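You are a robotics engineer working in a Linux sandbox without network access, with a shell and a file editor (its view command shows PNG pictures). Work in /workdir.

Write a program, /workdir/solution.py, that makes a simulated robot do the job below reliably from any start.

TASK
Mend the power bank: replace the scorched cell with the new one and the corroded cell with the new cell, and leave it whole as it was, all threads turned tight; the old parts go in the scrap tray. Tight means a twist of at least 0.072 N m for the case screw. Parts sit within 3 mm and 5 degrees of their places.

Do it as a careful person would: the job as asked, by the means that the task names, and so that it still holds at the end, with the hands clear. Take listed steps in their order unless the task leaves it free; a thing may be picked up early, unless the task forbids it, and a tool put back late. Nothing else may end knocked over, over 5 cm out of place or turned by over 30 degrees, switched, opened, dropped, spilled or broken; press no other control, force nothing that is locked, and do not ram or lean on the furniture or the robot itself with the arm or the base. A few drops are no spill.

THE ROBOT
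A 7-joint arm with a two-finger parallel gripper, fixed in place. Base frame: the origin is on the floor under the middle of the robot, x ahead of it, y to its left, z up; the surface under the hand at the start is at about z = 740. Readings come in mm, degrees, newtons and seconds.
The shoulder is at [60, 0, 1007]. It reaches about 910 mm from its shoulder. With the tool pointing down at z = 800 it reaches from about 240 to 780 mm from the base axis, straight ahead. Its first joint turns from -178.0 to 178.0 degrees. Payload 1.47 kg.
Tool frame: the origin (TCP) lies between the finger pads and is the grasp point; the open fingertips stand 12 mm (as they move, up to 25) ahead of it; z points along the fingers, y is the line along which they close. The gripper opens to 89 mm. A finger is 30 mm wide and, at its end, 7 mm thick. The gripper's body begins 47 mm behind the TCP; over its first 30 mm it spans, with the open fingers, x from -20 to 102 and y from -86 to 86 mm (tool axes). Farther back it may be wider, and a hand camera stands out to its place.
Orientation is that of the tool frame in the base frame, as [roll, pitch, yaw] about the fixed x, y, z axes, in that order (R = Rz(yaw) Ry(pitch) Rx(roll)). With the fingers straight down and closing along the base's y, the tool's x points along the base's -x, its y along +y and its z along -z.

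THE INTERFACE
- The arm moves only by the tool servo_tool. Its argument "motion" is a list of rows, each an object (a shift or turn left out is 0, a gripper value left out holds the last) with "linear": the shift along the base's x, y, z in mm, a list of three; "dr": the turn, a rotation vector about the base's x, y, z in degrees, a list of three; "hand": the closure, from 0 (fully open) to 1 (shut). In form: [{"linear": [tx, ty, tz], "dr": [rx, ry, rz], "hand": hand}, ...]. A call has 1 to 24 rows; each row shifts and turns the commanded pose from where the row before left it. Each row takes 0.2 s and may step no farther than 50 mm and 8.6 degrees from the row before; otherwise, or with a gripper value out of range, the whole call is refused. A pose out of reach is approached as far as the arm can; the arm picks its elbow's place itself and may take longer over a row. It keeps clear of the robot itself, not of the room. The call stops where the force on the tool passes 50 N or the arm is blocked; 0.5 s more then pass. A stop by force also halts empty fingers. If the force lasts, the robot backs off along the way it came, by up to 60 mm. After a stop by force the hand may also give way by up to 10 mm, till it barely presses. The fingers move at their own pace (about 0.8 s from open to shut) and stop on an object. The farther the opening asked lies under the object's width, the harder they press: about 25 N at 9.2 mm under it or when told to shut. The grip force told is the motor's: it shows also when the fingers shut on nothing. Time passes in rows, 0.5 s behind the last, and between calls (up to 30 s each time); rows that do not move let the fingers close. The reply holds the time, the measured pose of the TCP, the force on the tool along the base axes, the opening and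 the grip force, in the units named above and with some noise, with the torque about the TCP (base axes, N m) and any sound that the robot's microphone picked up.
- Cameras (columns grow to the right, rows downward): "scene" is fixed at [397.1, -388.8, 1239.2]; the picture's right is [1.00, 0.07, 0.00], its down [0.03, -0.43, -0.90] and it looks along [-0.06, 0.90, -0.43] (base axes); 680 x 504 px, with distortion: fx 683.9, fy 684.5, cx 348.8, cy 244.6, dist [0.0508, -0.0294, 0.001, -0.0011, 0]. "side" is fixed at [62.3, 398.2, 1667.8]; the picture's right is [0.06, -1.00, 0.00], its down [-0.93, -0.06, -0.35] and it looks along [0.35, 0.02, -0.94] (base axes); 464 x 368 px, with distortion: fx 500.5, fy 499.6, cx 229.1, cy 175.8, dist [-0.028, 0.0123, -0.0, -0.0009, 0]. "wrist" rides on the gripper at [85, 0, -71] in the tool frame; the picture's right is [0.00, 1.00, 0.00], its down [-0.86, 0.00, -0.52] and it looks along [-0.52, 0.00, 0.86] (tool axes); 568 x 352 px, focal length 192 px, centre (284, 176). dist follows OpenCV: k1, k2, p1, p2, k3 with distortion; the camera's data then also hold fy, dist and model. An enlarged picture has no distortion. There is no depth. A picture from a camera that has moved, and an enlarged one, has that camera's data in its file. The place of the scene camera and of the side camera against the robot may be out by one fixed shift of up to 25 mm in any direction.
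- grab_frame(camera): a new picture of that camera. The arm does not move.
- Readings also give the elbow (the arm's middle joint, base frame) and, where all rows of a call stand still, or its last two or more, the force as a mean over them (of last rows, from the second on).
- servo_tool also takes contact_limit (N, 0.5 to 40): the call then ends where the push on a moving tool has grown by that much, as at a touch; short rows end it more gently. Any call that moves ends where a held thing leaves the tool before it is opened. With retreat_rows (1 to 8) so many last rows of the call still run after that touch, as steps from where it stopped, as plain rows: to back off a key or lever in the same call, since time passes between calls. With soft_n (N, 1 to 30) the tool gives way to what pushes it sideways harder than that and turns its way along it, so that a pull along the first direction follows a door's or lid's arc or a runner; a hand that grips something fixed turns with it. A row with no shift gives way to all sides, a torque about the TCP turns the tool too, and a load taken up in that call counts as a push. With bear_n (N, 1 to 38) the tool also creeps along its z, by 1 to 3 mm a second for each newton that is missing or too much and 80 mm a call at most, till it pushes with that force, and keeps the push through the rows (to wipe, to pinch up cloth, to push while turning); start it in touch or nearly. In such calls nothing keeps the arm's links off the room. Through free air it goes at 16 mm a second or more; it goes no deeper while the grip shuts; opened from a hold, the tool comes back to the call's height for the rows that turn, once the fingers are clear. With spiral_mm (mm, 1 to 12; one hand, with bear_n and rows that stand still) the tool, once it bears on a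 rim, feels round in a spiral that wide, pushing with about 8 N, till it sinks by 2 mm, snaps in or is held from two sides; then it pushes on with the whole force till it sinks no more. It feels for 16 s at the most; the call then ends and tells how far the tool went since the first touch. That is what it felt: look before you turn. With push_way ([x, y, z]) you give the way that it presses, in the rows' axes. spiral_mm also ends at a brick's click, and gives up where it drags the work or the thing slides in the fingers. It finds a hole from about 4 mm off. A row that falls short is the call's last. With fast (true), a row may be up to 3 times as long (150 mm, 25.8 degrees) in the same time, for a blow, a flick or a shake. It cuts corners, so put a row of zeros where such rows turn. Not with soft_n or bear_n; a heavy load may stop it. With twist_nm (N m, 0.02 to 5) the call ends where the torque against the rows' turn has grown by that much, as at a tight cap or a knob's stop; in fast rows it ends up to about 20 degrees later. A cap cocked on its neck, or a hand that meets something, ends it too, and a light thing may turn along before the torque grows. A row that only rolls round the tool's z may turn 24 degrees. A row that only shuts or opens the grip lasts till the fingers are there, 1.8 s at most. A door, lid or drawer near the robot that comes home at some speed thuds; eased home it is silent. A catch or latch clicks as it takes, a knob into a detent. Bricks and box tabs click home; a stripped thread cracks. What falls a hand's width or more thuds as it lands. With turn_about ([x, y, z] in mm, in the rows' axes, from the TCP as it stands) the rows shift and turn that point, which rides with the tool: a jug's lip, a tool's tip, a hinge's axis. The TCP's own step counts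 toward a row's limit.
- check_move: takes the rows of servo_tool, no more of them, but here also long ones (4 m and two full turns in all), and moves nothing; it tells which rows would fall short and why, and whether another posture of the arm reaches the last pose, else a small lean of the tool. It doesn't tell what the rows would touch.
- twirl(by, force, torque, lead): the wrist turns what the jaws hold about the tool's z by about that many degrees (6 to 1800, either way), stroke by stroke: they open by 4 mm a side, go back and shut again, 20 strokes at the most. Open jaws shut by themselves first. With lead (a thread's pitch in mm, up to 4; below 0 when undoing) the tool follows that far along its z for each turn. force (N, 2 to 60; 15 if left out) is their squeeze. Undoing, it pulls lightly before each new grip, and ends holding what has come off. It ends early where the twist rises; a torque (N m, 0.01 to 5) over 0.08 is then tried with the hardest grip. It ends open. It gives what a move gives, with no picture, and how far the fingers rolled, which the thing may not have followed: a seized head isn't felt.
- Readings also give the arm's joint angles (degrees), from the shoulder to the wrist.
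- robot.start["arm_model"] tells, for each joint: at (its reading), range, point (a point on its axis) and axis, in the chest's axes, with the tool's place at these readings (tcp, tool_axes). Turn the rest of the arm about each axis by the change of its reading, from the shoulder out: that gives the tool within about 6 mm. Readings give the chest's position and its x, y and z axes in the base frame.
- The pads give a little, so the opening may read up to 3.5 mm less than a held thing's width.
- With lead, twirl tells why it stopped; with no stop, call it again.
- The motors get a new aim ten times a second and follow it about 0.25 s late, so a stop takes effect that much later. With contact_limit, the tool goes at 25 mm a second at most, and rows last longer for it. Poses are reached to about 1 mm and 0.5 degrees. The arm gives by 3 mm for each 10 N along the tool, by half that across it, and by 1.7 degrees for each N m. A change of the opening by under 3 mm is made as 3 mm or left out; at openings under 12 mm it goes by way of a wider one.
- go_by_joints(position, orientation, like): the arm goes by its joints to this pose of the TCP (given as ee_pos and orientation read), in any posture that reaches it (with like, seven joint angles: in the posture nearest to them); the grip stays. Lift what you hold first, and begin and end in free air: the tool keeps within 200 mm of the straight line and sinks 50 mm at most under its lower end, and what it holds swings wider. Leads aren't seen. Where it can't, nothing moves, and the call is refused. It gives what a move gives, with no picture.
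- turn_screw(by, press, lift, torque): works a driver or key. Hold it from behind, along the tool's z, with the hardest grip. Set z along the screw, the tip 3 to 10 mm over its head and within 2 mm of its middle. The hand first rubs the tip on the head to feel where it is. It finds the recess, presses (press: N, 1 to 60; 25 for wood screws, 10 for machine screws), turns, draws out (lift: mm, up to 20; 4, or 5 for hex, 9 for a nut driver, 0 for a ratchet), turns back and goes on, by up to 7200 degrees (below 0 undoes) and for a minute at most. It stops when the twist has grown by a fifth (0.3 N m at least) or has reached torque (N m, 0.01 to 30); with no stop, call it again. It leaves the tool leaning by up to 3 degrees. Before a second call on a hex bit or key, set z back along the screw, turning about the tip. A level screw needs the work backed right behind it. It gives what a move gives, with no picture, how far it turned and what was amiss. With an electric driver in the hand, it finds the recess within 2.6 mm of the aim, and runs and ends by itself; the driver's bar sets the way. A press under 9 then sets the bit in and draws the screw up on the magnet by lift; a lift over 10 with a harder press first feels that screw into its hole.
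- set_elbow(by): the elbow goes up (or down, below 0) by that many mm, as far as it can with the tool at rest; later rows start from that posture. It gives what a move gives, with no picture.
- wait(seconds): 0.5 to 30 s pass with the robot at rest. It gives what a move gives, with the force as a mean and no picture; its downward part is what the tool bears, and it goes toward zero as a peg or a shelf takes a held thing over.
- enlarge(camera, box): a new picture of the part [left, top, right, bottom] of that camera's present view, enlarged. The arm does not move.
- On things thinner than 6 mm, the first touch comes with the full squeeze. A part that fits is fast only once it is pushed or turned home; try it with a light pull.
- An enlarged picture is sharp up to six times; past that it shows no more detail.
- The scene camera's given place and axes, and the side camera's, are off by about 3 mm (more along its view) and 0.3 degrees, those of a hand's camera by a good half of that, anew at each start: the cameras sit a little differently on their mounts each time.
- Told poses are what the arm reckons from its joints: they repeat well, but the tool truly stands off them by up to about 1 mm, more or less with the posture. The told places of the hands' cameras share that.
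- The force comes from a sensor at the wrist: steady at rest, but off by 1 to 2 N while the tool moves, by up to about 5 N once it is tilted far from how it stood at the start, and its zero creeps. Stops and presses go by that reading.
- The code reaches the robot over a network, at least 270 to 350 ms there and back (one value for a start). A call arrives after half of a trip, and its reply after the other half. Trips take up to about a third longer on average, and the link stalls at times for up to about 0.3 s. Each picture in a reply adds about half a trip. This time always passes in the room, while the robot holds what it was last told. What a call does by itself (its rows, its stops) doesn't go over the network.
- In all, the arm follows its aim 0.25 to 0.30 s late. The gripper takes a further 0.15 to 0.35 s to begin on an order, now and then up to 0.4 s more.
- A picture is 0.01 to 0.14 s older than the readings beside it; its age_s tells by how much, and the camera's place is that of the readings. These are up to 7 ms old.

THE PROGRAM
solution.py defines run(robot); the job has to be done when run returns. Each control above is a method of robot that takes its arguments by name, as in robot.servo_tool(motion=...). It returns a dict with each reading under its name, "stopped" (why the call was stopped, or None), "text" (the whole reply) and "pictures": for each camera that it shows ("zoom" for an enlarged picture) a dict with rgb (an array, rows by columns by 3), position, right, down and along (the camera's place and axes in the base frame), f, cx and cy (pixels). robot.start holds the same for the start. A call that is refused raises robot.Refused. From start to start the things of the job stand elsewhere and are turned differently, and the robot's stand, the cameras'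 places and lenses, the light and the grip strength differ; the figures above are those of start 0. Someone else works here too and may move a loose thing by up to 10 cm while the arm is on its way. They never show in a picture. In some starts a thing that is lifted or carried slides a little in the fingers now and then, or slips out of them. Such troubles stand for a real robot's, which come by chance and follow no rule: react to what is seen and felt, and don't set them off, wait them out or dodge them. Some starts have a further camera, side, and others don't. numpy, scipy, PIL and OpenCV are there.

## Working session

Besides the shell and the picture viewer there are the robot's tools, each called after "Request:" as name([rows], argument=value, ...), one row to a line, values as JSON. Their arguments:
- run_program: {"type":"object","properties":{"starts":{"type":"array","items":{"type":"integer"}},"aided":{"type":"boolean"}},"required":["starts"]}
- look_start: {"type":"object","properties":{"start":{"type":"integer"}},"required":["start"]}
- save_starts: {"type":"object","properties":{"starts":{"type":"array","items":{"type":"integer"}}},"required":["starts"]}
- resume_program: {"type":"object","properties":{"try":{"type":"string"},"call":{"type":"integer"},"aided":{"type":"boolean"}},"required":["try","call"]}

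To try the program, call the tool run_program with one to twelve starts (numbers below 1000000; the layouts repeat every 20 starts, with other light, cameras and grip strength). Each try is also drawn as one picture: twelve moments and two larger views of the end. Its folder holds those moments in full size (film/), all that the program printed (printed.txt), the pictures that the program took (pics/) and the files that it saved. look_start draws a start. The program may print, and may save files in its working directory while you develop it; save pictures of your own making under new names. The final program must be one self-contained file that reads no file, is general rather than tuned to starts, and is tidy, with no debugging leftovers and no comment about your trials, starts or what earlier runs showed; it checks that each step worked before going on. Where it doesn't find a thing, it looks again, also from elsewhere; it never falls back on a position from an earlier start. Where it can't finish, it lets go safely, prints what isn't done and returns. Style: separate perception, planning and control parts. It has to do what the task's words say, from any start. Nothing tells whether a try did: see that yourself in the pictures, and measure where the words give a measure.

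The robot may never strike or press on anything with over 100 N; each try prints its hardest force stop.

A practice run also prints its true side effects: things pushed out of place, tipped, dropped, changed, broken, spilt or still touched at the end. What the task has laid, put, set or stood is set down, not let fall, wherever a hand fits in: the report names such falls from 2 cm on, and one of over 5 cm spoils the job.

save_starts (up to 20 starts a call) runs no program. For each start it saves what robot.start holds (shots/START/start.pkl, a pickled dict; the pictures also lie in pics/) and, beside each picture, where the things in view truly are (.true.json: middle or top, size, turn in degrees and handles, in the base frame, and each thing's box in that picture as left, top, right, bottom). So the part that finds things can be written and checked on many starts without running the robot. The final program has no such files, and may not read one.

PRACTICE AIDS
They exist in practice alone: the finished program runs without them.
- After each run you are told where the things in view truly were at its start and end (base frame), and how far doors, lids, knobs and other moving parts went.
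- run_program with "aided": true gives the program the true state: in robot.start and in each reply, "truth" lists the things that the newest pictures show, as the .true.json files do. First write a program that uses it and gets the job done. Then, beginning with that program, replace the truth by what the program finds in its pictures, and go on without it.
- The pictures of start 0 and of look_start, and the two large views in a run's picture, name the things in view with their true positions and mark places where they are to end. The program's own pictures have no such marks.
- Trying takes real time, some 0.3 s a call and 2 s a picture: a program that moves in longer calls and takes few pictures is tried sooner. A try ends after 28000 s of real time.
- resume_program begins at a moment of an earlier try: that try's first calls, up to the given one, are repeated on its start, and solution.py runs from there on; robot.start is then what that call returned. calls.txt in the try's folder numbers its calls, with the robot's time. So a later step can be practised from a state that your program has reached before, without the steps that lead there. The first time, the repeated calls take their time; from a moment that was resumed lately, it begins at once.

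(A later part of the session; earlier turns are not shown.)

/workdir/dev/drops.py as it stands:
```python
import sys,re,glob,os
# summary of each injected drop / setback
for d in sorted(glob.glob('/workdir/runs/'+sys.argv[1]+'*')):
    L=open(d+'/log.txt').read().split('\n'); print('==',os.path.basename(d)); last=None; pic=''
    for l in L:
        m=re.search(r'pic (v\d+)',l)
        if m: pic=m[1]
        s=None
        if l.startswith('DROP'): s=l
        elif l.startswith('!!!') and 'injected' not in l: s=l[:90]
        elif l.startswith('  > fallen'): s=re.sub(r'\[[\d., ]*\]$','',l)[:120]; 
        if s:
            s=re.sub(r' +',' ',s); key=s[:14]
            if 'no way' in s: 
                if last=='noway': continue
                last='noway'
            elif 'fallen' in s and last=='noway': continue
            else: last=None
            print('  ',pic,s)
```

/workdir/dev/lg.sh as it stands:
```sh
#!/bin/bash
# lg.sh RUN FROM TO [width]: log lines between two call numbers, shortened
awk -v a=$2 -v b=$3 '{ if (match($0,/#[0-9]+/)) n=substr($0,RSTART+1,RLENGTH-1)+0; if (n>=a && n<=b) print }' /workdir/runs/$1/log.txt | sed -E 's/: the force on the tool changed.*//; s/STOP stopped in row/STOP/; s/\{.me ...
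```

Request:
run_program(starts=[116,117,118,119,120,121,122,123,124,125,126,127])

```text
start 116: the program ran to its end; ended at 1515 s after 618 calls; force stops 0; side effects: none; picture: runs/050_start116/film.png
truly, at the start (base frame, mm): lower case middle [484.0, 258.0, 789.0], turned -45.0 degrees; circuit board middle [484.0, 258.0, 824.0], turned -45.0 degrees; top cover middle [484.0, 258.0, 808.0], turned -45.0 degrees; cell middle [620.0, 83.0, 776.0], turned -45.0 degrees; cell middle [663.0, 40.0, 776.0], turned -45.0 degrees; case screw middle [442.0, 300.0, 833.0], turned -45.0 degrees; case screw middle [526.0, 216.0, 833.0], turned -45.0 degrees; scrap tray top [302.0, 343.0, 742.0], turned -51.0 degrees; scrap tray middle [302.0, 343.0, 755.0], turned -51.0 degrees; leaflet middle [683.0, 391.0, 873.0], turned -55.0 degrees
truly, at the end (base frame, mm): lower case middle [485.0, 258.0, 789.0], turned -45.0 degrees; circuit board middle [485.0, 258.0, 824.0], turned -45.0 degrees; top cover middle [486.0, 258.0, 808.0], turned -45.0 degrees; cell middle [470.0, 273.0, 782.0], turned -46.0 degrees; cell middle [500.0, 243.0, 782.0], turned -146.0 degrees; case screw middle [443.0, 300.0, 833.0], turned 157.0 degrees; case screw middle [527.0, 216.0, 833.0], turned 167.0 degrees; scorched cell middle [286.0, 360.0, 774.0], turned -45.0 degrees; corroded cell middle [314.0, 327.0, 774.0], turned -45.0 degrees; scrap tray top [302.0, 343.0, 742.0], turned -51.0 degrees; scrap tray middle [302.0, 343.0, 755.0], turned -51.0 degrees; stubby screwdriver middle [682.0, 102.0, 792.0], turned 52.0 degrees; leaflet middle [683.0, 391.0, 873.0], turned -55.0 degrees
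#235 The new cell: injected drop.
#358 The board: injected drop.
#433 The cover: it is not where it was.

start 117: the program ran to its end; ended at 1097 s after 457 calls; force stops 0; side effects: none; picture: runs/050_start117/film.png
truly, at the start (base frame, mm): lower case middle [378.0, 364.0, 789.0], turned -45.0 degrees; circuit board middle [378.0, 364.0, 824.0], turned -45.0 degrees; top cover middle [378.0, 364.0, 808.0], turned -45.0 degrees; cell middle [514.0, 189.0, 776.0], turned -45.0 degrees; cell middle [557.0, 146.0, 776.0], turned -45.0 degrees; case screw middle [336.0, 406.0, 833.0], turned -45.0 degrees; case screw middle [420.0, 322.0, 833.0], turned -45.0 degrees; scrap tray top [204.0, 578.0, 742.0], turned -77.0 degrees; stubby screwdriver middle [578.0, 214.0, 792.0], turned -3.0 degrees
truly, at the end (base frame, mm): lower case middle [379.0, 364.0, 789.0], turned -45.0 degrees; circuit board middle [379.0, 364.0, 824.0], turned -45.0 degrees; top cover middle [380.0, 364.0, 808.0], turned -45.0 degrees; cell middle [364.0, 379.0, 782.0], turned -45.0 degrees; cell middle [394.0, 349.0, 782.0], turned -45.0 degrees; case screw middle [337.0, 406.0, 833.0], turned 172.0 degrees; case screw middle [421.0, 322.0, 833.0], turned 159.0 degrees; scorched cell middle [200.0, 599.0, 774.0], turned -45.0 degrees; corroded cell middle [209.0, 556.0, 774.0], turned -45.0 degrees; scrap tray top [204.0, 578.0, 742.0], turned -77.0 degrees; stubby screwdriver middle [579.0, 213.0, 792.0], turned 42.0 degrees; leaflet middle [514.0, 591.0, 873.0], turned -37.0 degrees; scrap tray middle [204.0, 578.0, 755.0], turned -77.0 degrees
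#244 The board: it is not where it was.

start 118: the program ran to its end; ended at 1519 s after 627 calls; force stops 0; side effects: none; picture: runs/050_start118/film.png
truly, at the start (base frame, mm): lower case middle [414.0, 329.0, 789.0], turned -45.0 degrees; circuit board middle [414.0, 329.0, 824.0], turned -45.0 degrees; top cover middle [414.0, 329.0, 808.0], turned -45.0 degrees; cell middle [549.0, 153.0, 776.0], turned -45.0 degrees; cell middle [592.0, 111.0, 776.0], turned -45.0 degrees; case screw middle [372.0, 371.0, 833.0], turned -45.0 degrees; case screw middle [456.0, 287.0, 833.0], turned -45.0 degrees; scrap tray top [303.0, 520.0, 742.0], turned -51.0 degrees; stubby screwdriver middle [613.0, 178.0, 792.0], turned -3.0 degrees; leaflet middle [580.0, 503.0, 873.0], turned -47.0 degrees
truly, at the end (base frame, mm): lower case middle [413.0, 329.0, 789.0], turned -45.0 degrees; circuit board middle [413.0, 329.0, 824.0], turned -45.0 degrees; top cover middle [413.0, 329.0, 808.0], turned -45.0 degrees; cell middle [398.0, 344.0, 782.0], turned -45.0 degrees; cell middle [428.0, 314.0, 782.0], turned -46.0 degrees; case screw middle [372.0, 371.0, 833.0], turned 178.0 degrees; case screw middle [455.0, 287.0, 833.0], turned 173.0 degrees; scorched cell middle [288.0, 537.0, 774.0], turned -46.0 degrees; corroded cell middle [317.0, 503.0, 774.0], turned -45.0 degrees; scrap tray top [303.0, 520.0, 742.0], turned -51.0 degrees; stubby screwdriver middle [535.0, 220.0, 759.0], turned -132.0 degrees; leaflet middle [580.0, 503.0, 873.0], turned -47.0 degrees; scrap tray middle [303.0, 520.0, 755.0], turned -51.0 degrees
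#146 The board: injected drop.
#303 The cover: it is not where it was.
#453 The screwdriver: injected drop.
#481 The screwdriver: there is no way to grip it.
#501 The screwdriver: there is no way to grip it.
#522 The screwdriver: there is no way to grip it.
#543 The screwdriver: there is no way to grip it.
#564 The screwdriver: there is no way to grip it.
#584 The screwdriver: there is no way to grip it.
#605 The screwdriver: there is no way to grip it.
#607 Not done: putting the screwdriver back, as the screwdriver could not be handled.
#624 Stopped: a screw is only as tight as the fingers could turn it. Not done: tightening the screws, the last check.

start 119: the program ran to its end; ended at 1204 s after 518 calls; force stops 0; side effects: pb driver on the floor; picture: runs/050_start119/film.png
truly, at the start (base frame, mm): lower case middle [414.0, 258.0, 789.0], turned -45.0 degrees; circuit board middle [414.0, 258.0, 824.0], turned -45.0 degrees; top cover middle [414.0, 258.0, 808.0], turned -45.0 degrees; cell middle [549.0, 83.0, 776.0], turned -45.0 degrees; cell middle [592.0, 40.0, 776.0], turned -45.0 degrees; case screw middle [372.0, 300.0, 833.0], turned -45.0 degrees; case screw middle [456.0, 216.0, 833.0], turned -45.0 degrees; scrap tray top [249.0, 417.0, 742.0], turned -65.0 degrees; stubby screwdriver middle [613.0, 108.0, 792.0], turned -3.0 degrees
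truly, at the end (base frame, mm): lower case middle [414.0, 258.0, 789.0], turned -45.0 degrees; circuit board middle [414.0, 257.0, 824.0], turned -46.0 degrees; top cover middle [414.0, 258.0, 808.0], turned -45.0 degrees; cell middle [399.0, 273.0, 782.0], turned -45.0 degrees; cell middle [429.0, 242.0, 782.0], turned -45.0 degrees; case screw middle [372.0, 300.0, 833.0], turned 178.0 degrees; case screw middle [456.0, 215.0, 833.0], turned 175.0 degrees; scorched cell middle [241.0, 435.0, 774.0], turned -45.0 degrees; corroded cell middle [259.0, 395.0, 774.0], turned -45.0 degrees; scrap tray top [249.0, 417.0, 742.0], turned -65.0 degrees; leaflet middle [649.0, 459.0, 873.0], turned -64.0 degrees; scrap tray middle [249.0, 417.0, 755.0], turned -65.0 degrees
#248 The board: it is not where it was.
#292 The cover: it is not where it was.
#437 The screwdriver: it slipped out of the fingers.
#506 Not done: putting the screwdriver back, as the screwdriver is not to be found.
#516 Stopped: a screw is only as tight as the fingers could turn it. Not done: tightening the screws, the last check.

start 120: the program ran to its end; ended at 797 s after 325 calls; force stops 0; side effects: none; picture: runs/050_start120/film.png
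truly, at the start (base frame, mm): lower case middle [378.0, 364.0, 789.0], turned -45.0 degrees; circuit board middle [378.0, 364.0, 824.0], turned -45.0 degrees; top cover middle [378.0, 364.0, 808.0], turned -45.0 degrees; cell middle [514.0, 189.0, 776.0], turned -45.0 degrees; cell middle [557.0, 146.0, 776.0], turned -45.0 degrees; case screw middle [336.0, 406.0, 833.0], turned -45.0 degrees; case screw middle [420.0, 322.0, 833.0], turned -45.0 degrees; scrap tray top [215.0, 542.0, 742.0], turned -50.0 degrees; stubby screwdriver middle [578.0, 214.0, 792.0], turned -3.0 degrees
truly, at the end (base frame, mm): lower case middle [378.0, 364.0, 789.0], turned -45.0 degrees; circuit board middle [361.0, 346.0, 774.0], turned -45.0 degrees; top cover middle [94.0, 482.0, 768.0], turned -45.0 degrees; cell middle [348.0, 394.0, 782.0], turned -45.0 degrees; cell middle [514.0, 189.0, 776.0], turned -45.0 degrees; cell middle [378.0, 364.0, 782.0], turned -45.0 degrees; cell middle [557.0, 146.0, 776.0], turned -45.0 degrees; cell middle [408.0, 334.0, 782.0], turned -45.0 degrees; case screw middle [52.0, 524.0, 793.0], turned -165.0 degrees; case screw middle [136.0, 440.0, 793.0], turned -169.0 degrees; scorched cell middle [363.0, 379.0, 782.0], turned -45.0 degrees; corroded cell middle [393.0, 349.0, 782.0], turned -45.0 degrees; scrap tray top [215.0, 542.0, 742.0], turned -50.0 degrees; stubby screwdriver middle [578.0, 214.0, 792.0], turned -3.0 degrees; scrap tray middle [215.0, 542.0, 755.0], turned -50.0 degrees; leaflet middle [504.0, 634.0, 873.0], turned -46.0 degrees
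#149 The board: injected drop.
#174 The board: the fingers shut to 0 mm, not to 14.
#199 The board: the fingers shut to 0 mm, not to 14.
#224 The board: the fingers shut to 0 mm, not to 14.
#250 The board: the fingers shut to 0 mm, not to 14.
#271 The board: there is no way to grip it.
#296 The board: the fingers shut to 0 mm, not to 14.
#321 The board: the fingers shut to 0 mm, not to 14.
#323 Stopped: the board could not be handled. Not done: opening the case, replacing the scorched cell, replacing the corroded cell, closing the case, tightening the screws, the last check.

start 121: the program ran to its end; ended at 1539 s after 597 calls; force stops 0; side effects: none; picture: runs/050_start121/film.png
truly, at the start (base frame, mm): lower case middle [555.0, 329.0, 789.0], turned -45.0 degrees; circuit board middle [555.0, 329.0, 824.0], turned -45.0 degrees; top cover middle [555.0, 329.0, 808.0], turned -45.0 degrees; cell middle [691.0, 153.0, 776.0], turned -45.0 degrees; cell middle [733.0, 111.0, 776.0], turned -45.0 degrees; case screw middle [513.0, 371.0, 833.0], turned -45.0 degrees; case screw middle [597.0, 287.0, 833.0], turned -45.0 degrees; scrap tray top [438.0, 504.0, 742.0], turned -78.0 degrees; stubby screwdriver middle [754.0, 178.0, 792.0], turned -3.0 degrees
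truly, at the end (base frame, mm): lower case middle [555.0, 329.0, 789.0], turned -45.0 degrees; circuit board middle [555.0, 328.0, 824.0], turned -45.0 degrees; top cover middle [555.0, 329.0, 808.0], turned -45.0 degrees; cell middle [541.0, 344.0, 782.0], turned -45.0 degrees; cell middle [570.0, 313.0, 782.0], turned -45.0 degrees; case screw middle [513.0, 371.0, 833.0], turned 149.0 degrees; case screw middle [597.0, 286.0, 833.0], turned 171.0 degrees; scorched cell middle [435.0, 524.0, 774.0], turned -45.0 degrees; corroded cell middle [444.0, 480.0, 774.0], turned -45.0 degrees; scrap tray top [438.0, 504.0, 742.0], turned -78.0 degrees; leaflet middle [797.0, 518.0, 873.0], turned -52.0 degrees; stubby screwdriver middle [862.0, 226.0, 750.0], turned -89.0 degrees; scrap tray middle [438.0, 504.0, 755.0], turned -78.0 degrees
#239 The board: it is not where it was.
#280 The cover: it is not where it was.
#451 The screwdriver: its tip is not to be seen.
#502 The screwdriver: it did not stay in its hole.
#530 The screwdriver: injected drop.
#579 Not done: putting the screwdriver back, as the screwdriver is not to be found.
#595 Stopped: a screw is only as tight as the fingers could turn it. Not done: tightening the screws, the last check.

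start 122: the program ran to its end; ended at 1298 s after 546 calls; force stops 0; side effects: none; picture: runs/050_start122/film.png
truly, at the start (base frame, mm): lower case middle [378.0, 293.0, 789.0], turned -45.0 degrees; circuit board middle [378.0, 293.0, 824.0], turned -45.0 degrees; top cover middle [378.0, 293.0, 808.0], turned -45.0 degrees; cell middle [514.0, 118.0, 776.0], turned -45.0 degrees; cell middle [557.0, 76.0, 776.0], turned -45.0 degrees; case screw middle [336.0, 335.0, 833.0], turned -45.0 degrees; scrap tray top [246.0, 516.0, 742.0], turned -57.0 degrees; stubby screwdriver middle [578.0, 143.0, 792.0], turned -3.0 degrees
truly, at the end (base frame, mm): lower case middle [378.0, 294.0, 789.0], turned -45.0 degrees; circuit board middle [378.0, 293.0, 824.0], turned -45.0 degrees; top cover middle [378.0, 295.0, 808.0], turned -45.0 degrees; cell middle [363.0, 309.0, 782.0], turned -46.0 degrees; cell middle [393.0, 279.0, 782.0], turned -45.0 degrees; case screw middle [336.0, 336.0, 833.0], turned 171.0 degrees; case screw middle [420.0, 252.0, 833.0], turned 163.0 degrees; scorched cell middle [235.0, 535.0, 774.0], turned -45.0 degrees; corroded cell middle [258.0, 498.0, 774.0], turned -45.0 degrees; scrap tray top [246.0, 516.0, 742.0], turned -57.0 degrees; stubby screwdriver middle [582.0, 139.0, 791.0], turned -77.0 degrees; scrap tray middle [246.0, 516.0, 755.0], turned -57.0 degrees; leaflet middle [606.0, 507.0, 873.0], turned -25.0 degrees
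#252 The board: it is not where it was.
#434 The screwdriver: injected drop.

start 123: the program ran to its end; ended at 739 s after 311 calls; force stops 0; side effects: none; picture: runs/050_start123/film.png
truly, at the start (base frame, mm): lower case middle [520.0, 223.0, 789.0], turned -45.0 degrees; circuit board middle [520.0, 223.0, 824.0], turned -45.0 degrees; top cover middle [520.0, 223.0, 808.0], turned -45.0 degrees; cell middle [655.0, 47.0, 776.0], turned -45.0 degrees; cell middle [698.0, 5.0, 776.0], turned -45.0 degrees; case screw middle [478.0, 265.0, 833.0], turned -45.0 degrees; case screw middle [562.0, 181.0, 833.0], turned -45.0 degrees; scrap tray top [361.0, 444.0, 742.0], turned -57.0 degrees; stubby screwdriver middle [719.0, 72.0, 792.0], turned -3.0 degrees
truly, at the end (base frame, mm): lower case middle [519.0, 222.0, 789.0], turned -45.0 degrees; circuit board middle [471.0, 135.0, 748.0], turned -50.0 degrees; top cover middle [259.0, 343.0, 768.0], turned -45.0 degrees; cell middle [489.0, 252.0, 782.0], turned -45.0 degrees; cell middle [511.0, 166.0, 748.0], turned -135.0 degrees; cell middle [519.0, 223.0, 782.0], turned -45.0 degrees; cell middle [698.0, 5.0, 776.0], turned -45.0 degrees; cell middle [549.0, 193.0, 782.0], turned -45.0 degrees; case screw middle [218.0, 385.0, 793.0], turned -166.0 degrees; case screw middle [301.0, 301.0, 793.0], turned -161.0 degrees; scorched cell middle [352.0, 459.0, 750.0], turned -57.0 degrees; corroded cell middle [534.0, 208.0, 782.0], turned -45.0 degrees; scrap tray top [361.0, 444.0, 742.0], turned -57.0 degrees; stubby screwdriver middle [719.0, 72.0, 792.0], turned -3.0 degrees; leaflet middle [735.0, 413.0, 873.0], turned -35.0 degrees; scrap tray middle [361.0, 444.0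, 755.0], turned -57.0 degrees
#147 The board: injected drop.
#184 The scorched cell: injected drop.
#233 The new cell: it slipped out of the fingers.
#309 Stopped: the new cell is not to be found. Not done: replacing the scorched cell, replacing the corroded cell, closing the case, tightening the screws, the last check.

start 124: the program ran to its end; ended at 1847 s after 761 calls; force stops 0; side effects: none; picture: runs/050_start124/film.png
truly, at the start (base frame, mm): lower case middle [520.0, 293.0, 789.0], turned -45.0 degrees; circuit board middle [520.0, 293.0, 824.0], turned -45.0 degrees; top cover middle [520.0, 293.0, 808.0], turned -45.0 degrees; cell middle [656.0, 118.0, 776.0], turned -45.0 degrees; cell middle [698.0, 76.0, 776.0], turned -45.0 degrees; case screw middle [478.0, 335.0, 833.0], turned -45.0 degrees; case screw middle [562.0, 251.0, 833.0], turned -45.0 degrees; scrap tray top [272.0, 503.0, 742.0], turned -16.0 degrees; scrap tray middle [272.0, 503.0, 755.0], turned -16.0 degrees; leaflet middle [711.0, 459.0, 873.0], turned -54.0 degrees
truly, at the end (base frame, mm): lower case middle [520.0, 293.0, 789.0], turned -45.0 degrees; circuit board middle [520.0, 293.0, 824.0], turned -45.0 degrees; top cover middle [521.0, 294.0, 808.0], turned -45.0 degrees; cell middle [506.0, 308.0, 782.0], turned -45.0 degrees; cell middle [535.0, 278.0, 782.0], turned 78.0 degrees; case screw middle [478.0, 335.0, 833.0], turned 144.0 degrees; case screw middle [562.0, 251.0, 833.0], turned 164.0 degrees; scorched cell middle [248.0, 512.0, 750.0], turned 164.0 degrees; corroded cell middle [290.0, 499.0, 774.0], turned -46.0 degrees; scrap tray top [272.0, 503.0, 742.0], turned -16.0 degrees; leaflet middle [710.0, 460.0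, 873.0], turned -54.0 degrees; stubby screwdriver middle [813.0, 240.0, 749.0], turned 22.0 degrees; scrap tray middle [272.0, 503.0, 755.0], turned -16.0 degrees
#146 The board: it slipped out of the fingers.
#181 The scorched cell: injected drop.
#269 The new cell: injected drop.
#426 The board: injected drop.
#509 The cover: it is not where it was.
#689 The screwdriver: injected drop.
#757 Not done: putting the screwdriver back, as the screwdriver is not to be found.

start 125: the program ran to its end; ended at 1220 s after 520 calls; force stops 0; side effects: none; picture: runs/050_start125/film.png
truly, at the start (base frame, mm): lower case middle [449.0, 223.0, 789.0], turned -45.0 degrees; top cover middle [449.0, 223.0, 808.0], turned -45.0 degrees; cell middle [585.0, 47.0, 776.0], turned -45.0 degrees; cell middle [627.0, 5.0, 776.0], turned -45.0 degrees; case screw middle [407.0, 265.0, 833.0], turned -45.0 degrees; case screw middle [491.0, 181.0, 833.0], turned -45.0 degrees; scrap tray top [277.0, 476.0, 742.0], turned -65.0 degrees; stubby screwdriver middle [648.0, 72.0, 792.0], turned -3.0 degrees
truly, at the end (base frame, mm): lower case middle [450.0, 223.0, 789.0], turned -45.0 degrees; circuit board middle [450.0, 222.0, 824.0], turned -45.0 degrees; top cover middle [450.0, 222.0, 808.0], turned -45.0 degrees; cell middle [435.0, 238.0, 782.0], turned -45.0 degrees; cell middle [465.0, 207.0, 782.0], turned -55.0 degrees; case screw middle [408.0, 265.0, 833.0], turned 164.0 degrees; case screw middle [492.0, 181.0, 833.0], turned 170.0 degrees; scorched cell middle [267.0, 494.0, 774.0], turned -45.0 degrees; corroded cell middle [285.0, 454.0, 774.0], turned -45.0 degrees; scrap tray top [277.0, 476.0, 742.0], turned -65.0 degrees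; stubby screwdriver middle [650.0, 72.0, 792.0], turned 11.0 degrees; scrap tray middle [277.0, 476.0, 755.0], turned -65.0 degrees; leaflet middle [666.0, 481.0, 873.0], turned -38.0 degrees
#150 The board: injected drop.
#258 The board: it is not where it was.
#331 The cover: it is not where it was.

start 126: the program ran to its end; ended at 1145 s after 484 calls; force stops 0; side effects: none; picture: runs/050_start126/film.png
truly, at the start (base frame, mm): lower case middle [484.0, 258.0, 789.0], turned -45.0 degrees; circuit board middle [484.0, 258.0, 824.0], turned -45.0 degrees; top cover middle [484.0, 258.0, 808.0], turned -45.0 degrees; cell middle [620.0, 83.0, 776.0], turned -45.0 degrees; cell middle [663.0, 40.0, 776.0], turned -45.0 degrees; case screw middle [442.0, 300.0, 833.0], turned -45.0 degrees; case screw middle [526.0, 216.0, 833.0], turned -45.0 degrees; scrap tray top [297.0, 389.0, 742.0], turned -63.0 degrees; stubby screwdriver middle [684.0, 107.0, 792.0], turned -3.0 degrees; scrap tray middle [297.0, 389.0, 755.0], turned -63.0 degrees
truly, at the end (base frame, mm): lower case middle [484.0, 258.0, 789.0], turned -45.0 degrees; circuit board middle [484.0, 258.0, 824.0], turned -46.0 degrees; top cover middle [484.0, 258.0, 808.0], turned -46.0 degrees; cell middle [470.0, 274.0, 782.0], turned -33.0 degrees; cell middle [499.0, 243.0, 782.0], turned -45.0 degrees; case screw middle [442.0, 301.0, 833.0], turned 169.0 degrees; case screw middle [526.0, 216.0, 833.0], turned 175.0 degrees; scorched cell middle [295.0, 397.0, 774.0], turned -47.0 degrees; corroded cell middle [257.0, 410.0, 774.0], turned -45.0 degrees; scrap tray top [297.0, 389.0, 742.0], turned -63.0 degrees; stubby screwdriver middle [700.0, 274.0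, 756.0], turned -2.0 degrees; leaflet middle [700.0, 422.0, 873.0], turned -33.0 degrees; scrap tray middle [297.0, 389.0, 755.0], turned -63.0 degrees
#166 The scorched cell: injected drop.
#406 The screwdriver: injected drop.
#475 Not done: putting the screwdriver back, as the screwdriver is not to be found.
#482 Stopped: a screw is only as tight as the fingers could turn it. Not done: tightening the screws, the last check.

start 127: the program ran to its end; ended at 1204 s after 507 calls; force stops 0; side effects: none; picture: runs/050_start127/film.png
truly, at the start (base frame, mm): lower case middle [449.0, 223.0, 789.0], turned -45.0 degrees; circuit board middle [449.0, 223.0, 824.0], turned -45.0 degrees; top cover middle [449.0, 223.0, 808.0], turned -45.0 degrees; cell middle [585.0, 47.0, 776.0], turned -45.0 degrees; cell middle [627.0, 5.0, 776.0], turned -45.0 degrees; case screw middle [407.0, 265.0, 833.0], turned -45.0 degrees; case screw middle [491.0, 181.0, 833.0], turned -45.0 degrees; scrap tray top [284.0, 467.0, 742.0], turned -81.0 degrees; stubby screwdriver middle [648.0, 72.0, 792.0], turned -3.0 degrees
truly, at the end (base frame, mm): lower case middle [450.0, 223.0, 789.0], turned -45.0 degrees; circuit board middle [450.0, 223.0, 824.0], turned -45.0 degrees; top cover middle [450.0, 222.0, 808.0], turned -45.0 degrees; cell middle [435.0, 237.0, 782.0], turned -44.0 degrees; cell middle [465.0, 207.0, 782.0], turned -45.0 degrees; case screw middle [408.0, 265.0, 833.0], turned 170.0 degrees; case screw middle [492.0, 180.0, 833.0], turned 168.0 degrees; scorched cell middle [278.0, 489.0, 774.0], turned -45.0 degrees; corroded cell middle [285.0, 445.0, 774.0], turned -45.0 degrees; scrap tray top [284.0, 467.0, 742.0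], turned -81.0 degrees; stubby screwdriver middle [644.0, 68.0, 792.0], turned -143.0 degrees; scrap tray middle [284.0, 467.0, 755.0], turned -81.0 degrees; leaflet middle [589.0, 504.0, 873.0], turned -39.0 degrees
#395 The screwdriver: injected drop.
```

```bash
cd /workdir && python3 dev/drops.py 050 | cut -c1-170; bash dev/lg.sh 050_start119 425 441 | grep -v "pic v"
```

```text
== 050_start116
   v032 DROP new cell 20 23 [ 29.32 -57.78 42.01] y0.1 t[-0. 0.]
   v040  > fallen ('[ 135.53 -165.49 8.73] y-106.9 t[-31.4 -58.6]', [495.0, 53.0, 748.0], [0.52, 0.85, -0.0]) 
   v050  > fallen ('[ 146.68 -106.41 8.18] y0.0 t[89.6 -0.3]', [490.0, 102.0, 748.0], [-1.0, 0.0, -0.01]) 
   v059  > fallen ('[ 113.42 -113.97 0.01] y0.0 t[-0. 0.]', [484.0, 97.0, 772.0], [-0.0, 0.0, 1.0]) 
   v064 DROP board 21 30 [-97.58 -45.44 42.05] y-0.0 t[0. 0.]
   v072  > fallen ('[-90.37 -47.47 21.07] y-1.4 t[17.7 -1.4]', [388.0, 286.0, 768.0], [0.3, -0.02, 0.95]) 
   v082  > fallen ('[ -3.77 -116.92 1.34] y0.0 t[ 0. -0.5]', [399.0, 178.0, 749.0], [0.0, -0.01, 1.0]) 
   v084 DROP fake move cover [ 27.95 -21.89 0. ]
   v086 !!! The cover: it is not where it was.
   v094  > fallen ('[ 269.01 -119.93 0. ] y-0.2 t[-0. 0.]', [590.0, -17.0, 768.0], [-0.0, 0.0, 1.0]) 
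== 050_start117
   v035 DROP fake move board [ 15.21 -50.74 0. ]
   v037 !!! The board: it is not where it was.
   v045  > fallen ('[ 174.48 -122.97 0.02] y0.1 t[0. 0.]', [416.0, 153.0, 747.0], [0.0, 0.0, 1.0]) 
== 050_start118
   v014 DROP board 10 28 [ 0.09 -47.66 56.11] y0.0 t[-0.1 0.1]
   v022  > fallen ('[ -0.57 -48.22 0.01] y1.7 t[0. 0.]', [380.0, 295.0, 747.0], [0.0, 0.0, 1.0]) 
   v051  > fallen ('[ 0.26 -112.98 1.52] y0.0 t[ 0.1 -0.8]', [334.0, 249.0, 749.0], [0.0, -0.01, 1.0]) 
   v053 DROP fake move cover [ 40.65 -62.88 0. ]
   v055 !!! The cover: it is not where it was.
   v063  > fallen ('[-271.9 -74.37 -0.01] y0.0 t[-0. -0.]', [169.0, 469.0, 768.0], [-0.0, -0.0, 1.0]) 
   v070 DROP screwdriver 14 38 [168.98 -27.05 58.24] y127.3 t[-3.6 1.9]
   v078  > fallen ('[170.88 -36.81 5.27] y102.8 t[-7.1 77.9]', [538.0, 219.0, 753.0], [-0.12, 0.98, 0.17]) 
   v078 !!! The screwdriver: there is no way to grip it.
   v126 !!! Not done: putting the screwdriver back, as the screwdriver could not be handled.
   v126 !!! Stopped: a screw is only as tight as the fingers could turn it. Not done: tightening t
== 050_start119
   v035 DROP fake move board [ 50.34 -66.38 0. ]
   v037 !!! The board: it is not where it was.
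   v045  > fallen ('[-309.29 -121.36 0.01] y-0.3 t[ 0. -0.]', [109.0, 392.0, 747.0], [0.0, -0.0, 1.0]) 
   v048 DROP fake move cover [ -4.25 -24.39 0. ]
   v050 !!! The cover: it is not where it was.
   v058  > fallen ('[ 274.34 -116.69 0.01] y-0.2 t[ 0. -0.]', [524.0, -19.0, 768.0], [0.0, -0.0, 1.0]) 
   v065 !!! The screwdriver: it slipped out of the fingers.
   v073  > fallen None 
   v085 !!! Not done: putting the screwdriver back, as the screwdriver is not to be found.
   v085 !!! Stopped: a screw is only as tight as the fingers could turn it. Not done: tightening t
== 050_start120
   v014 DROP board 5 28 [ 0.21 -27.22 96.06] y0.2 t[ 0.1 -0. ]
   v022  > fallen ('[ 0.77 -25.01 40.39] y0.2 t[-0. -0.9]', [361.0, 346.0, 787.0], [-0.0, -0.02, 1.0]) 
   v022 !!! The board: the fingers shut to 0 mm, not to 14.
   v030  > fallen ('[ 0.82 -25.04 40.28] y0.2 t[ 0. -0.4]', [361.0, 346.0, 787.0], [0.0, -0.01, 1.0]) 
   v030 !!! The board: the fingers shut to 0 mm, not to 14.
   v038  > fallen ('[ 0.9 -25. 40.33] y0.2 t[ 0. -0.6]', [361.0, 346.0, 787.0], [0.0, -0.01, 1.0]) 
   v038 !!! The board: the fingers shut to 0 mm, not to 14.
   v046  > fallen ('[ 0.66 -25.04 40.55] y0.1 t[ 0. -1.]', [361.0, 346.0, 788.0], [0.0, -0.02, 1.0]) 
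   v046 !!! The board: the fingers shut to 0 mm, not to 14.
   v054  > fallen ('[ 0.8 -25.07 40.36] y0.1 t[ 0. -0.7]', [361.0, 346.0, 787.0], [0.0, -0.01, 1.0]) 
   v054 !!! The board: there is no way to grip it.
   v062 !!! The board: the fingers shut to 0 mm, not to 14.
   v070  > fallen ('[ 0.6 -25.11 40.46] y0.2 t[ 0. -0.5]', [361.0, 346.0, 788.0], [0.0, -0.01, 1.0]) 
   v070 !!! The board: the fingers shut to 0 mm, not to 14.
   v070 !!! Stopped: the board could not be handled. Not done: opening the case, replacing the sco
== 050_start121
   v035 DROP fake move board [-49.33 49.66 0. ]
   v037 !!! The board: it is not where it was.
   v045  > fallen ('[ 162.12 -120.88 1.34] y-0.3 t[ 0. -0.1]', [585.0, 128.0, 749.0], [0.0, -0.0, 1.0]) 
   v048 DROP fake move cover [-19.05 -40.26 0. ]
   v050 !!! The cover: it is not where it was.
   v058  > fallen ('[-272.32 -100.71 0.03] y-0.2 t[-0. 0.]', [290.0, 448.0, 768.0], [-0.0, 0.0, 1.0]) 
   v069 !!! The screwdriver: its tip is not to be seen.
   v077  > fallen ('[ 145.46 -105.34 8.46] y177.1 t[-82.2 4. ]', [553.0, 187.0, 754.0], [-0.99, 0.07, 0.12]) 
   v080 !!! The screwdriver: it did not stay in its hole.
   v088  > fallen ('[295.24 89.72 8.62] y-167.4 t[-77.7 -9.9]', [789.0, 211.0, 754.0], [-0.98, -0.17, 0.13]) 
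   v088 DROP screwdriver 6 43 [279.37 73.94 56.67] y-41.8 t[-67. -21.8]
   v096  > fallen None 
   v108 !!! Not done: putting the screwdriver back, as the screwdriver is not to be found.
   v108 !!! Stopped: a screw is only as tight as the fingers could turn it. Not done: tightening t
== 050_start122
   v037 DROP fake move board [-29.09 5.68 0. ]
   v039 !!! The board: it is not where it was.
   v047  > fallen ('[ 172.58 -122.99 1.54] y-0.3 t[ 0. -0.9]', [414.0, 84.0, 749.0], [0.0, -0.02, 1.0]) 
   v060 DROP screwdriver 1 14 [-59.78 1.05 117.06] y121.3 t[2.8 0.2]
   v068  > fallen None 
   v072  > fallen ('[-118.4 -27.35 9.85] y-55.3 t[ 39.2 -49.9]', [271.0, 310.0, 756.0], [0.63, -0.77, 0.12]) 
== 050_start123
   v014 DROP board 16 28 [ 32.78 -80.14 15.78] y0.0 t[ 0. -0.]
   v022  > fallen ('[ 27.16 -79.56 1.54] y1.2 t[ 0. -0.4]', [482.0, 147.0, 748.0], [0.0, -0.01, 1.0]) 
   v026 DROP scorched cell 7 28 [-21.26 -31.39 52.04] y0.1 t[-0. 0.1]
   v034  > fallen ('[-173.84 -95.8 8.74] y32.2 t[57.9 32.1]', [360.0, 270.0, 748.0], [0.85, 0.53, 0.0]) 
   v039 !!! The new cell: it slipped out of the fingers.
   v047  > fallen None 
   v051  > fallen None 
   v059  > fallen None 
   v071  > fallen None 
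   v071 !!! Stopped: the new cell is not to be found. Not done: replacing the scorched cell, repla
== 050_start124
   v014 !!! The board: it slipped out of the fingers.
   v022  > fallen ('[ 0.58 -58.78 0.01] y-0.1 t[-0. 0.]', [478.0, 251.0, 747.0], [-0.0, 0.0, 1.0]) 
   v026 DROP scorched cell 20 31 [-214.31 -36.9 42. ] y-0.0 t[-0. 0.]
   v034  > fallen ('[-204.76 -38.56 9.07] y166.2 t[-77.9 12. ]', [365.0, 384.0, 748.0], [0.98, -0.21, -0.02]) 
   v047 DROP new cell 11 23 [170.07 -40.43 42. ] y0.1 t[-0. -0.]
   v055  > fallen ('[134.85 -90.92 8.9 ] y-3.4 t[86.7 -3.3]', [572.0, 109.0, 749.0], [1.0, -0.06, 0.0]) 
   v065  > fallen ('[-193.39 -102.8 8.66] y-179.1 t[-89.8 -0.1]', [333.0, 335.0, 748.0], [1.0, 0.0, -0.0]) 
   v074  > fallen ('[-162.35 -103.68 0.01] y-0.0 t[-0. 0.]', [331.0, 335.0, 772.0], [-0.0, 0.0, 1.0]) 
   v088  > fallen ('[ -2.3 -114.22 0.02] y-0.2 t[0. 0.]', [437.0, 214.0, 747.0], [0.0, 0.0, 1.0]) 
   v089 DROP board 1 11 [ 0.11 -58.59 50.11] y0.1 t[-0. 0.]
   v097  > fallen ('[ -0.14 -58.28 0.01] y-0.7 t[-0. 0.]', [478.0, 252.0, 747.0], [-0.0, 0.0, 1.0]) 
   v107  > fallen ('[ -2.32 -113.67 0.01] y0.2 t[-0. 0.]', [437.0, 215.0, 747.0], [-0.0, 0.0, 1.0]) 
   v110 DROP fake move cover [ 2.06 -40.61 0. ]
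   v112 !!! The cover: it is not where it was.
   v120  > fallen ('[ 228. -118.52 0.02] y0.9 t[-0. 0.]', [597.0, 48.0, 768.0], [-0.0, 0.0, 1.0]) 
   v130 DROP screwdriver 32 38 [220.38 6. 42. ] y118.5 t[ 0.1 -0.1]
   v138  > fallen None 
   v150 !!! Not done: putting the screwdriver back, as the screwdriver is not to be found.
== 050_start125
   v014 DROP board 16 28 [ 32.1 -79.67 15.1 ] y0.3 t[0. 0.]
   v022  > fallen ('[ 25.61 -77.14 0.01] y1.6 t[-0. -0.]', [413.0, 150.0, 747.0], [-0.0, -0.0, 1.0]) 
   v041 DROP fake move board [ 13.4 -16.57 0. ]
   v043 !!! The board: it is not where it was.
   v051  > fallen ('[ 25.96 -76.73 0.01] y1.5 t[0. 0.]', [413.0, 150.0, 747.0], [0.0, 0.0, 1.0]) 
   v061  > fallen ('[ 27.76 -114.1 0.02] y-0.1 t[-0. 0.]', [388.0, 122.0, 747.0], [-0.0, 0.0, 1.0]) 
   v063 DROP fake move cover [28.89 -7.37 0. ]
   v065 !!! The cover: it is not where it was.
   v073  > fallen ('[-272.1 -87.29 0. ] y-0.0 t[ 0. -0.]', [194.0, 352.0, 768.0], [0.0, -0.0, 1.0]) 
== 050_start126
   v020 DROP scorched cell 22 25 [-236.93 -36.25 38. ] y0.0 t[ 0. -0.]
   v028  > fallen ('[-231.92 -35.88 0. ] y-0.0 t[0. 0.]', [293.0, 396.0, 772.0], [0.0, 0.0, 1.0]) 
   v055 DROP screwdriver 9 14 [ 32.53 -0.8 116.87] y166.1 t[0.4 0.3]
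   v063  > fallen None 
   v075 !!! Not done: putting the screwdriver back, as the screwdriver is not to be found.
   v075 !!! Stopped: a screw is only as tight as the fingers could turn it. Not done: tightening t
== 050_start127
   v048 DROP screwdriver 16 38 [138.58 -34.1 58.16] y136.4 t[-3. 1.1]
   v056  > fallen None 
   v060  > fallen ('[158.14 -67.09 9.02] y-176.3 t[-82.5 -2.6]', [478.0, 96.0, 755.0], [-0.99, -0.05, 0.12]) 
#425 967s go<look_at_cover<with_driver [0.45 -50.37 159.6] y90.0 t[0. -0.3] F [0. 0. 0.] Tz 0.0 g 0.0 16.3 
 fit find_resting<sight<look_at_cover ['v063'] x [0.36 0.48 -0. 0. -0. -0.29] share 1.00
 > find_resting [0.53 0.25 40.01] y-0.3 t[0. -0.]
#427 971s go<look_at_driver<with_driver [250.08 -56.62 150.2] y90.1 t[-0.3 0.1] F [0. -0.3 -0.1] Tz 0.0 g 53.1 0.0 
 > find_cap [245.57 34.43 90.99] y101.0 t[0. 0.]
#429 973s go<look_at_driver<with_driver [245.75 -50.34 150.4] y90.1 t[-0.3 0.1] F [0. -0.3 -0.1] Tz 0.01 g 53.1 0.0 
 > find_cap [245.54 34.25 90.99] y101.0 t[0. 0.]
 > choose_hold [('hold', array([-0.8, 0. , 82.]), 4), '[250.73 26.96 4.05] y100.8 t[-3.4 4.8]', '[0.53 0.25 106.] y179.7 t[0. 0.]']
#431 976s go<take<pick [244.09 33.17 141.7] y101.0 t[-2.4 1.1] F [-0.1 -0.1 0.1] Tz 0.01 g 53.1 0.1 
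#432 977s take<pick<with_driver [244.08 33.31 142.] y101.0 t[-2.4 1.] F [-0.1 -0.2 0.1] Tz 0.01 g 53.1 0.1 
#433 981s reach<take<pick [245.57 33.24 89.5] y101.0 t[-2.8 0.8] F [0.4 -0.4 -0.1] Tz 0.01 g 53.1 0.0 
#434 982s reach<take<pick [246.42 32.68 85.3] y100.9 t[-2.8 0.8] F [-0.3 -0.1 0.2] Tz 0.01 g 53.1 0.0 
#435 984s open<shut<grasp [246.28 33.1 85.8] y101.0 t[-2.8 0.8] F [-0.3 -0.3 0.3] Tz 0.01 g 33.6 20.0 
#436 986s rise<take<pick [246.14 32.96 92.9] y101.0 t[-2.8 0.8] F [-0.2 -0.1 -0.6] Tz 0.0 g 33.6 20.3 
#437 991s measure_tip<with_driver<do_up [122.19 -36.11 140.2] y141.0 t[0.3 -1.9] F [0.2 0.2 0.1] Tz 0.0 g 0.0 15.0 STOP 18: the held thing left the tool; the commanded po
!!! The screwdriver: it slipped out of the fingers.
#438 993s open<let_go<with_driver [122.12 -36.32 140.] y140.9 t[0.3 -1.8] F [0.2 -0.1 -0.1] Tz 0.01 g 52.4 0.2 {'heard': 'thud, thud'}
#439 994s rise<let_go<with_driver [121.97 -36.03 150.1] y140.9 t[0.3 -1.8] F [-0.1 -0.1 -0.3] Tz 0.0 g 52.4 0.1 
#440 996s go<circle<suspects [121.9 -35.96 190.6] y140.9 t[0.3 -1.9] F [0.1 0. -0.4] Tz 0.0 g 52.4 0.1 
#441 998s go<circle<suspects [78.13 -36.41 160.1] y-179.8 t[0.1 0.] F [-0.1 -0.1 0.] Tz 0.01 g 88.3 0.1 
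```

```bash
cd /workdir && for r in 044 045 046 047; do echo == $r $(ls -d runs/$r*); grep -c . runs/$r*/log.txt; done; grep -v "TRUTH stubby" runs/046*/log.txt | sed -E 's/ q7.*//' | cut -c1-170 | head -90
```

```text
== 044 runs/044_start99
139
== 045 runs/045_start99
98
== 046 runs/046_start99
153
== 047 runs/047_start99
115
   TRUTH case screw [-59.87  -0.36  92.9 ] [9.0, 9.0, 14.0] -168.0 0 [826.0, 840.0]
   TRUTH case screw [58.93 -0.55 92.9 ] [9.0, 9.0, 14.0] -157.0 0 [826.0, 840.0]
#2 1072s  [-60.57   0.07 178.3 ] y139.9 t[-1.  -0.4] F [0.3 0.6 1.5] T [-0.134, 0.036, -0.04] g 33.5 27.8
   text: t: 1072.0 |  ...  21.4, 129.9, 0.7, 53.7, -51.2] | elbow: [77.1, 27.9, 1303.0] | chest position: [-0.2, 0.0, 1006.8] | chest axes: [[1.0, 0.0, 0.0], [0.0, 1.0, 0
   TRUTH case screw [-59.86   1.05  92.9 ] [9.0, 9.0, 14.0] -176.0 0 [826.0, 840.0]
   TRUTH case screw [58.93 -0.55 92.9 ] [9.0, 9.0, 14.0] -157.0 0 [826.0, 840.0]
#4 1074s  [-60.5    0.98 178.6 ] y139.8 t[-1.  -0.3] F [-0.1 -1.8 10.3] T [-0.41, 0.057, -0.03] g 33.5 28.4
#5 1076s  [-60.5    1.55 178.7 ] y137.1 t[-1.1 -0. ] F [-0.2 -1.6 10.8] T [-0.41, 0.057, 0.0] g 33.5 27.7
   TRUTH case screw [-59.16   1.76  92.9 ] [9.0, 9.0, 14.0] -176.0 1 [826.0, 840.0]
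   TRUTH case screw [58.93  0.87 92.9 ] [9.0, 9.0, 14.0] -157.0 1 [826.0, 840.0]
#7 1078s  [-60.29   1.2  178.6 ] y133.8 t[-1.  0.] F [-0.8 -1.5 10.2] T [-0.353, 0.1, 0.02] g 33.5 28.3
   TRUTH case screw [-59.86   1.05  92.9 ] [9.0, 9.0, 14.0] -176.0 1 [826.0, 840.0]
   TRUTH case screw [59.63  0.16 92.9 ] [9.0, 9.0, 14.0] -157.0 1 [826.0, 840.0]
#9 1080s  [-60.29   1.48 178.6 ] y131.0 t[-1.   0.2] F [-0.1 -2.1 10.9] T [-0.368, 0.071, 0.07] g 33.5 27.6
   TRUTH case screw [-59.86   1.05  92.9 ] [9.0, 9.0, 14.0] -179.0 0 [826.0, 840.0]
   TRUTH case screw [59.63  0.16 92.9 ] [9.0, 9.0, 14.0] -157.0 0 [826.0, 840.0]
#11 1082s  [-60.57   0.77 178.6 ] y127.9 t[-1.2 -0.1] F [-0.3 -1.6  8.7] T [-0.346, 0.05, 0.09] g 33.5 27.7
   TRUTH case screw [-59.86   1.05  92.9 ] [9.0, 9.0, 14.0] 178.0 0 [826.0, 840.0]
   TRUTH case screw [59.63  0.16 92.9 ] [9.0, 9.0, 14.0] -157.0 0 [826.0, 840.0]
#13 1084s  [-60.64   0.99 178.5 ] y125.2 t[-1.2  0.1] F [-0.1 -1.3  9. ] T [-0.353, 0.071, 0.13] g 33.5 27.8
   TRUTH case screw [-59.86   1.05  92.9 ] [9.0, 9.0, 14.0] 176.0 0 [826.0, 840.0]
   TRUTH case screw [59.63  0.16 92.9 ] [9.0, 9.0, 14.0] -157.0 0 [826.0, 840.0]
#15 1086s  [-60.5    0.98 178.5 ] y122.2 t[-1.1  0.1] F [-0.1 -1.3  9.1] T [-0.332, 0.05, 0.14] g 33.5 27.6
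   TRUTH case screw [-59.86   1.05  92.9 ] [9.0, 9.0, 14.0] 173.0 0 [826.0, 840.0]
   TRUTH case screw [59.63  0.16 92.9 ] [9.0, 9.0, 14.0] -157.0 0 [826.0, 840.0]
#17 1088s  [-60.57   1.2  178.5 ] y119.1 t[-1.1  0.4] F [ 0.1 -1.5  8.8] T [-0.29, 0.064, 0.15] g 33.5 28.1
   TRUTH case screw [-59.86   1.05  92.9 ] [9.0, 9.0, 14.0] 170.0 0 [826.0, 840.0]
   TRUTH case screw [59.63  0.16 92.9 ] [9.0, 9.0, 14.0] -157.0 0 [826.0, 840.0]
#19 1090s  [-60.43   1.06 178.5 ] y116.1 t[-1.   0.2] F [ 0.1 -1.2  8.7] T [-0.325, 0.043, 0.16] g 33.5 28.0
   TRUTH case screw [-59.86   1.05  92.9 ] [9.0, 9.0, 14.0] 167.0 0 [826.0, 840.0]
   TRUTH case screw [59.63  0.16 92.9 ] [9.0, 9.0, 14.0] -157.0 0 [826.0, 840.0]
#21 1092s  [-60.5    1.27 178.5 ] y113.5 t[-1.1  0.4] F [-0.  -1.3  8.8] T [-0.325, 0.043, 0.17] g 33.5 27.4
   TRUTH case screw [-59.86   1.05  92.9 ] [9.0, 9.0, 14.0] 164.0 0 [826.0, 840.0]
   TRUTH case screw [59.63  0.16 92.9 ] [9.0, 9.0, 14.0] -157.0 0 [826.0, 840.0]
#23 1094s  [-60.5    1.27 178.5 ] y110.1 t[-1.   0.4] F [ 0.2 -1.2  8.8] T [-0.311, 0.057, 0.21] g 33.5 28.1
   TRUTH case screw [-59.86   1.05  92.9 ] [9.0, 9.0, 14.0] 161.0 0 [826.0, 840.0]
   TRUTH case screw [59.63  0.16 92.9 ] [9.0, 9.0, 14.0] -157.0 0 [826.0, 840.0]
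#25 1096s  [-60.5    1.13 178.5 ] y107.4 t[-1.   0.4] F [-0.4 -0.1  8.3] T [-0.254, 0.071, 0.22] g 33.5 27.5
   TRUTH case screw [-59.86   1.05  92.9 ] [9.0, 9.0, 14.0] 158.0 0 [826.0, 840.0]
   TRUTH case screw [59.63  0.16 92.9 ] [9.0, 9.0, 14.0] -157.0 0 [826.0, 840.0]
#27 1098s  [-60.5    1.27 178.5 ] y104.1 t[-1.1  0.6] F [-0.3 -0.4  8.2] T [-0.24, 0.085, 0.24] g 33.5 27.8
   TRUTH case screw [-59.86   1.05  92.9 ] [9.0, 9.0, 14.0] 155.0 0 [826.0, 840.0]
   TRUTH case screw [59.63  0.16 92.9 ] [9.0, 9.0, 14.0] -157.0 0 [826.0, 840.0]
#29 1100s  [-60.5    1.27 178.5 ] y101.2 t[-1.   0.5] F [-0.4 -0.4  8.3] T [-0.226, 0.057, 0.27] g 33.5 28.4
   TRUTH case screw [-59.86   1.05  92.9 ] [9.0, 9.0, 14.0] 152.0 0 [826.0, 840.0]
   TRUTH case screw [59.63  0.16 92.9 ] [9.0, 9.0, 14.0] -157.0 0 [826.0, 840.0]
#31 1102s  [-60.57   1.2  178.5 ] y98.6 t[-1.1  0.4] F [-0.1 -0.4  8.3] T [-0.191, 0.092, 0.28] g 33.5 27.6
   TRUTH case screw [-59.86   1.05  92.9 ] [9.0, 9.0, 14.0] 149.0 0 [826.0, 840.0]
   TRUTH case screw [59.63  0.16 92.9 ] [9.0, 9.0, 14.0] -157.0 0 [826.0, 840.0]
#33 1105s  [-60.57   1.2  178.5 ] y95.4 t[-1.1  0.5] F [-0.2 -0.2  8.2] T [-0.219, 0.078, 0.29] g 33.5 27.7
   TRUTH case screw [-59.16   0.35  92.9 ] [9.0, 9.0, 14.0] 146.0 0 [826.0, 840.0]
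   TRUTH case screw [59.63  0.16 92.9 ] [9.0, 9.0, 14.0] -157.0 0 [826.0, 840.0]
#35 1107s  [-60.57   1.2  178.5 ] y92.3 t[-1.1  0.5] F [-0.2 -0.2  8.4] T [-0.219, 0.078, 0.31] g 33.5 27.9
   TRUTH case screw [-59.16   0.35  92.9 ] [9.0, 9.0, 14.0] 143.0 0 [826.0, 840.0]
   TRUTH case screw [59.63  0.16 92.9 ] [9.0, 9.0, 14.0] -157.0 0 [826.0, 840.0]
#37 1109s  [-60.64   1.13 178.5 ] y89.6 t[-1.1  0.4] F [-0.2 -0.1  8.3] T [-0.24, 0.071, 0.33] g 33.5 28.5
   TRUTH case screw [-59.16   0.35  92.9 ] [9.0, 9.0, 14.0] 140.0 0 [826.0, 840.0]
   TRUTH case screw [59.63  0.16 92.9 ] [9.0, 9.0, 14.0] -157.0 0 [826.0, 840.0]
#39 1111s  [-60.64   1.13 178.5 ] y86.5 t[-1.1  0.4] F [-0.4 -0.1  8.3] T [-0.219, 0.05, 0.34] g 33.5 28.1
   TRUTH case screw [-59.16   0.35  92.9 ] [9.0, 9.0, 14.0] 137.0 0 [826.0, 840.0]
   TRUTH case screw [59.63  0.16 92.9 ] [9.0, 9.0, 14.0] -157.0 0 [826.0, 840.0]
#41 1113s  [-60.22   1.27 178.5 ] y83.6 t[-0.8  0.5] F [-0.  -0.3  8.1] T [-0.233, 0.078, 0.37] g 33.5 27.9
   TRUTH case screw [-59.16   0.35  92.9 ] [9.0, 9.0, 14.0] 134.0 0 [826.0, 840.0]
   TRUTH case screw [59.63  0.16 92.9 ] [9.0, 9.0, 14.0] -157.0 0 [826.0, 840.0]
#43 1115s  [-60.29   1.2  178.5 ] y80.6 t[-0.8  0.4] F [-0.1 -0.6  8.3] T [-0.184, 0.071, 0.38] g 33.5 28.3
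   TRUTH case screw [-59.16   0.35  92.9 ] [9.0, 9.0, 14.0] 132.0 0 [826.0, 840.0]
   TRUTH case screw [59.63  0.16 92.9 ] [9.0, 9.0, 14.0] -157.0 0 [826.0, 840.0]
#45 1117s  [-60.5    0.98 178.5 ] y77.9 t[-1.   0.3] F [0.8 0.4 7.9] T [-0.156, -0.014, 0.39] g 33.5 27.9
   TRUTH case screw [-59.16   0.35  92.9 ] [9.0, 9.0, 14.0] 129.0 0 [826.0, 840.0]
   TRUTH case screw [59.63  0.16 92.9 ] [9.0, 9.0, 14.0] -157.0 0 [826.0, 840.0]
#47 1119s  [-60.57   1.62 178.1 ] y74.5 t[-1.1  0.8] F [ 0.7 -0.3  7.7] T [-0.226, -0.028, 0.41] g 33.5 27.5
   TRUTH case screw [-59.16   0.35  92.9 ] [9.0, 9.0, 14.0] 125.0 0 [826.0, 840.0]
   TRUTH case screw [59.63  0.16 92.9 ] [9.0, 9.0, 14.0] -157.0 0 [826.0, 840.0]
#49 1121s  [-60.15   2.04 178.2 ] y71.6 t[-0.7  1. ] F [ 0.1 -0.1  7.5] T [-0.24, -0.014, 0.44] g 33.5 28.4
   TRUTH case screw [-59.86   1.05  92.9 ] [9.0, 9.0, 14.0] 123.0 0 [826.0, 840.0]
   TRUTH case screw [59.63  0.16 92.9 ] [9.0, 9.0, 14.0] -157.0 0 [826.0, 840.0]
#51 1123s  [-60.43   1.76 178.2 ] y68.9 t[-0.9  0.9] F [0.6 0.1 7.8] T [-0.24, -0.028, 0.45] g 33.5 27.7
   TRUTH case screw [-59.16   0.35  92.9 ] [9.0, 9.0, 14.0] 120.0 0 [826.0, 840.0]
   TRUTH case screw [59.63  0.16 92.9 ] [9.0, 9.0, 14.0] -157.0 0 [826.0, 840.0]
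#53 1125s  [-60.15   1.9  178.2 ] y65.8 t[-0.7  1. ] F [ 0.3 -0.1  7.6] T [-0.233, -0.007, 0.48] g 33.5 28.1
   TRUTH case screw [-59.86   1.05  92.9 ] [9.0, 9.0, 14.0] 117.0 0 [826.0, 840.0]
   TRUTH case screw [59.63  0.16 92.9 ] [9.0, 9.0, 14.0] -157.0 0 [826.0, 840.0]
#55 1127s  [-60.64   1.41 178.3 ] y60.0 t[-0.9  0.7] F [0.5 0.1 7.6] T [-0.17, -0.07, 0.5] g 33.5 28.0
   TRUTH case screw [-59.86   1.05  92.9 ] [9.0, 9.0, 14.0] 111.0 0 [826.0, 840.0]
   TRUTH case screw [58.93 -0.55 92.9 ] [9.0, 9.0, 14.0] -157.0 0 [826.0, 840.0]
#57 1129s  [-60.15   1.9  178.3 ] y54.0 t[-0.4  0.9] F [ 0.4 -0.1  7.4] T [-0.212, -0.042, 0.54] g 33.5 27.8
   TRUTH case screw [-59.86   1.05  92.9 ] [9.0, 9.0, 14.0] 105.0 0 [826.0, 840.0]
   TRUTH case screw [58.93 -0.55 92.9 ] [9.0, 9.0, 14.0] -157.0 0 [826.0, 840.0]
#59 1131s  [-60.5    1.55 178.3 ] y48.0 t[-0.7  0.7] F [1.  0.4 7.9] T [-0.219, -0.049, 0.56] g 33.5 28.1
   TRUTH case screw [-59.86   1.05  92.9 ] [9.0, 9.0, 14.0] 99.0 0 [826.0, 840.0]
```

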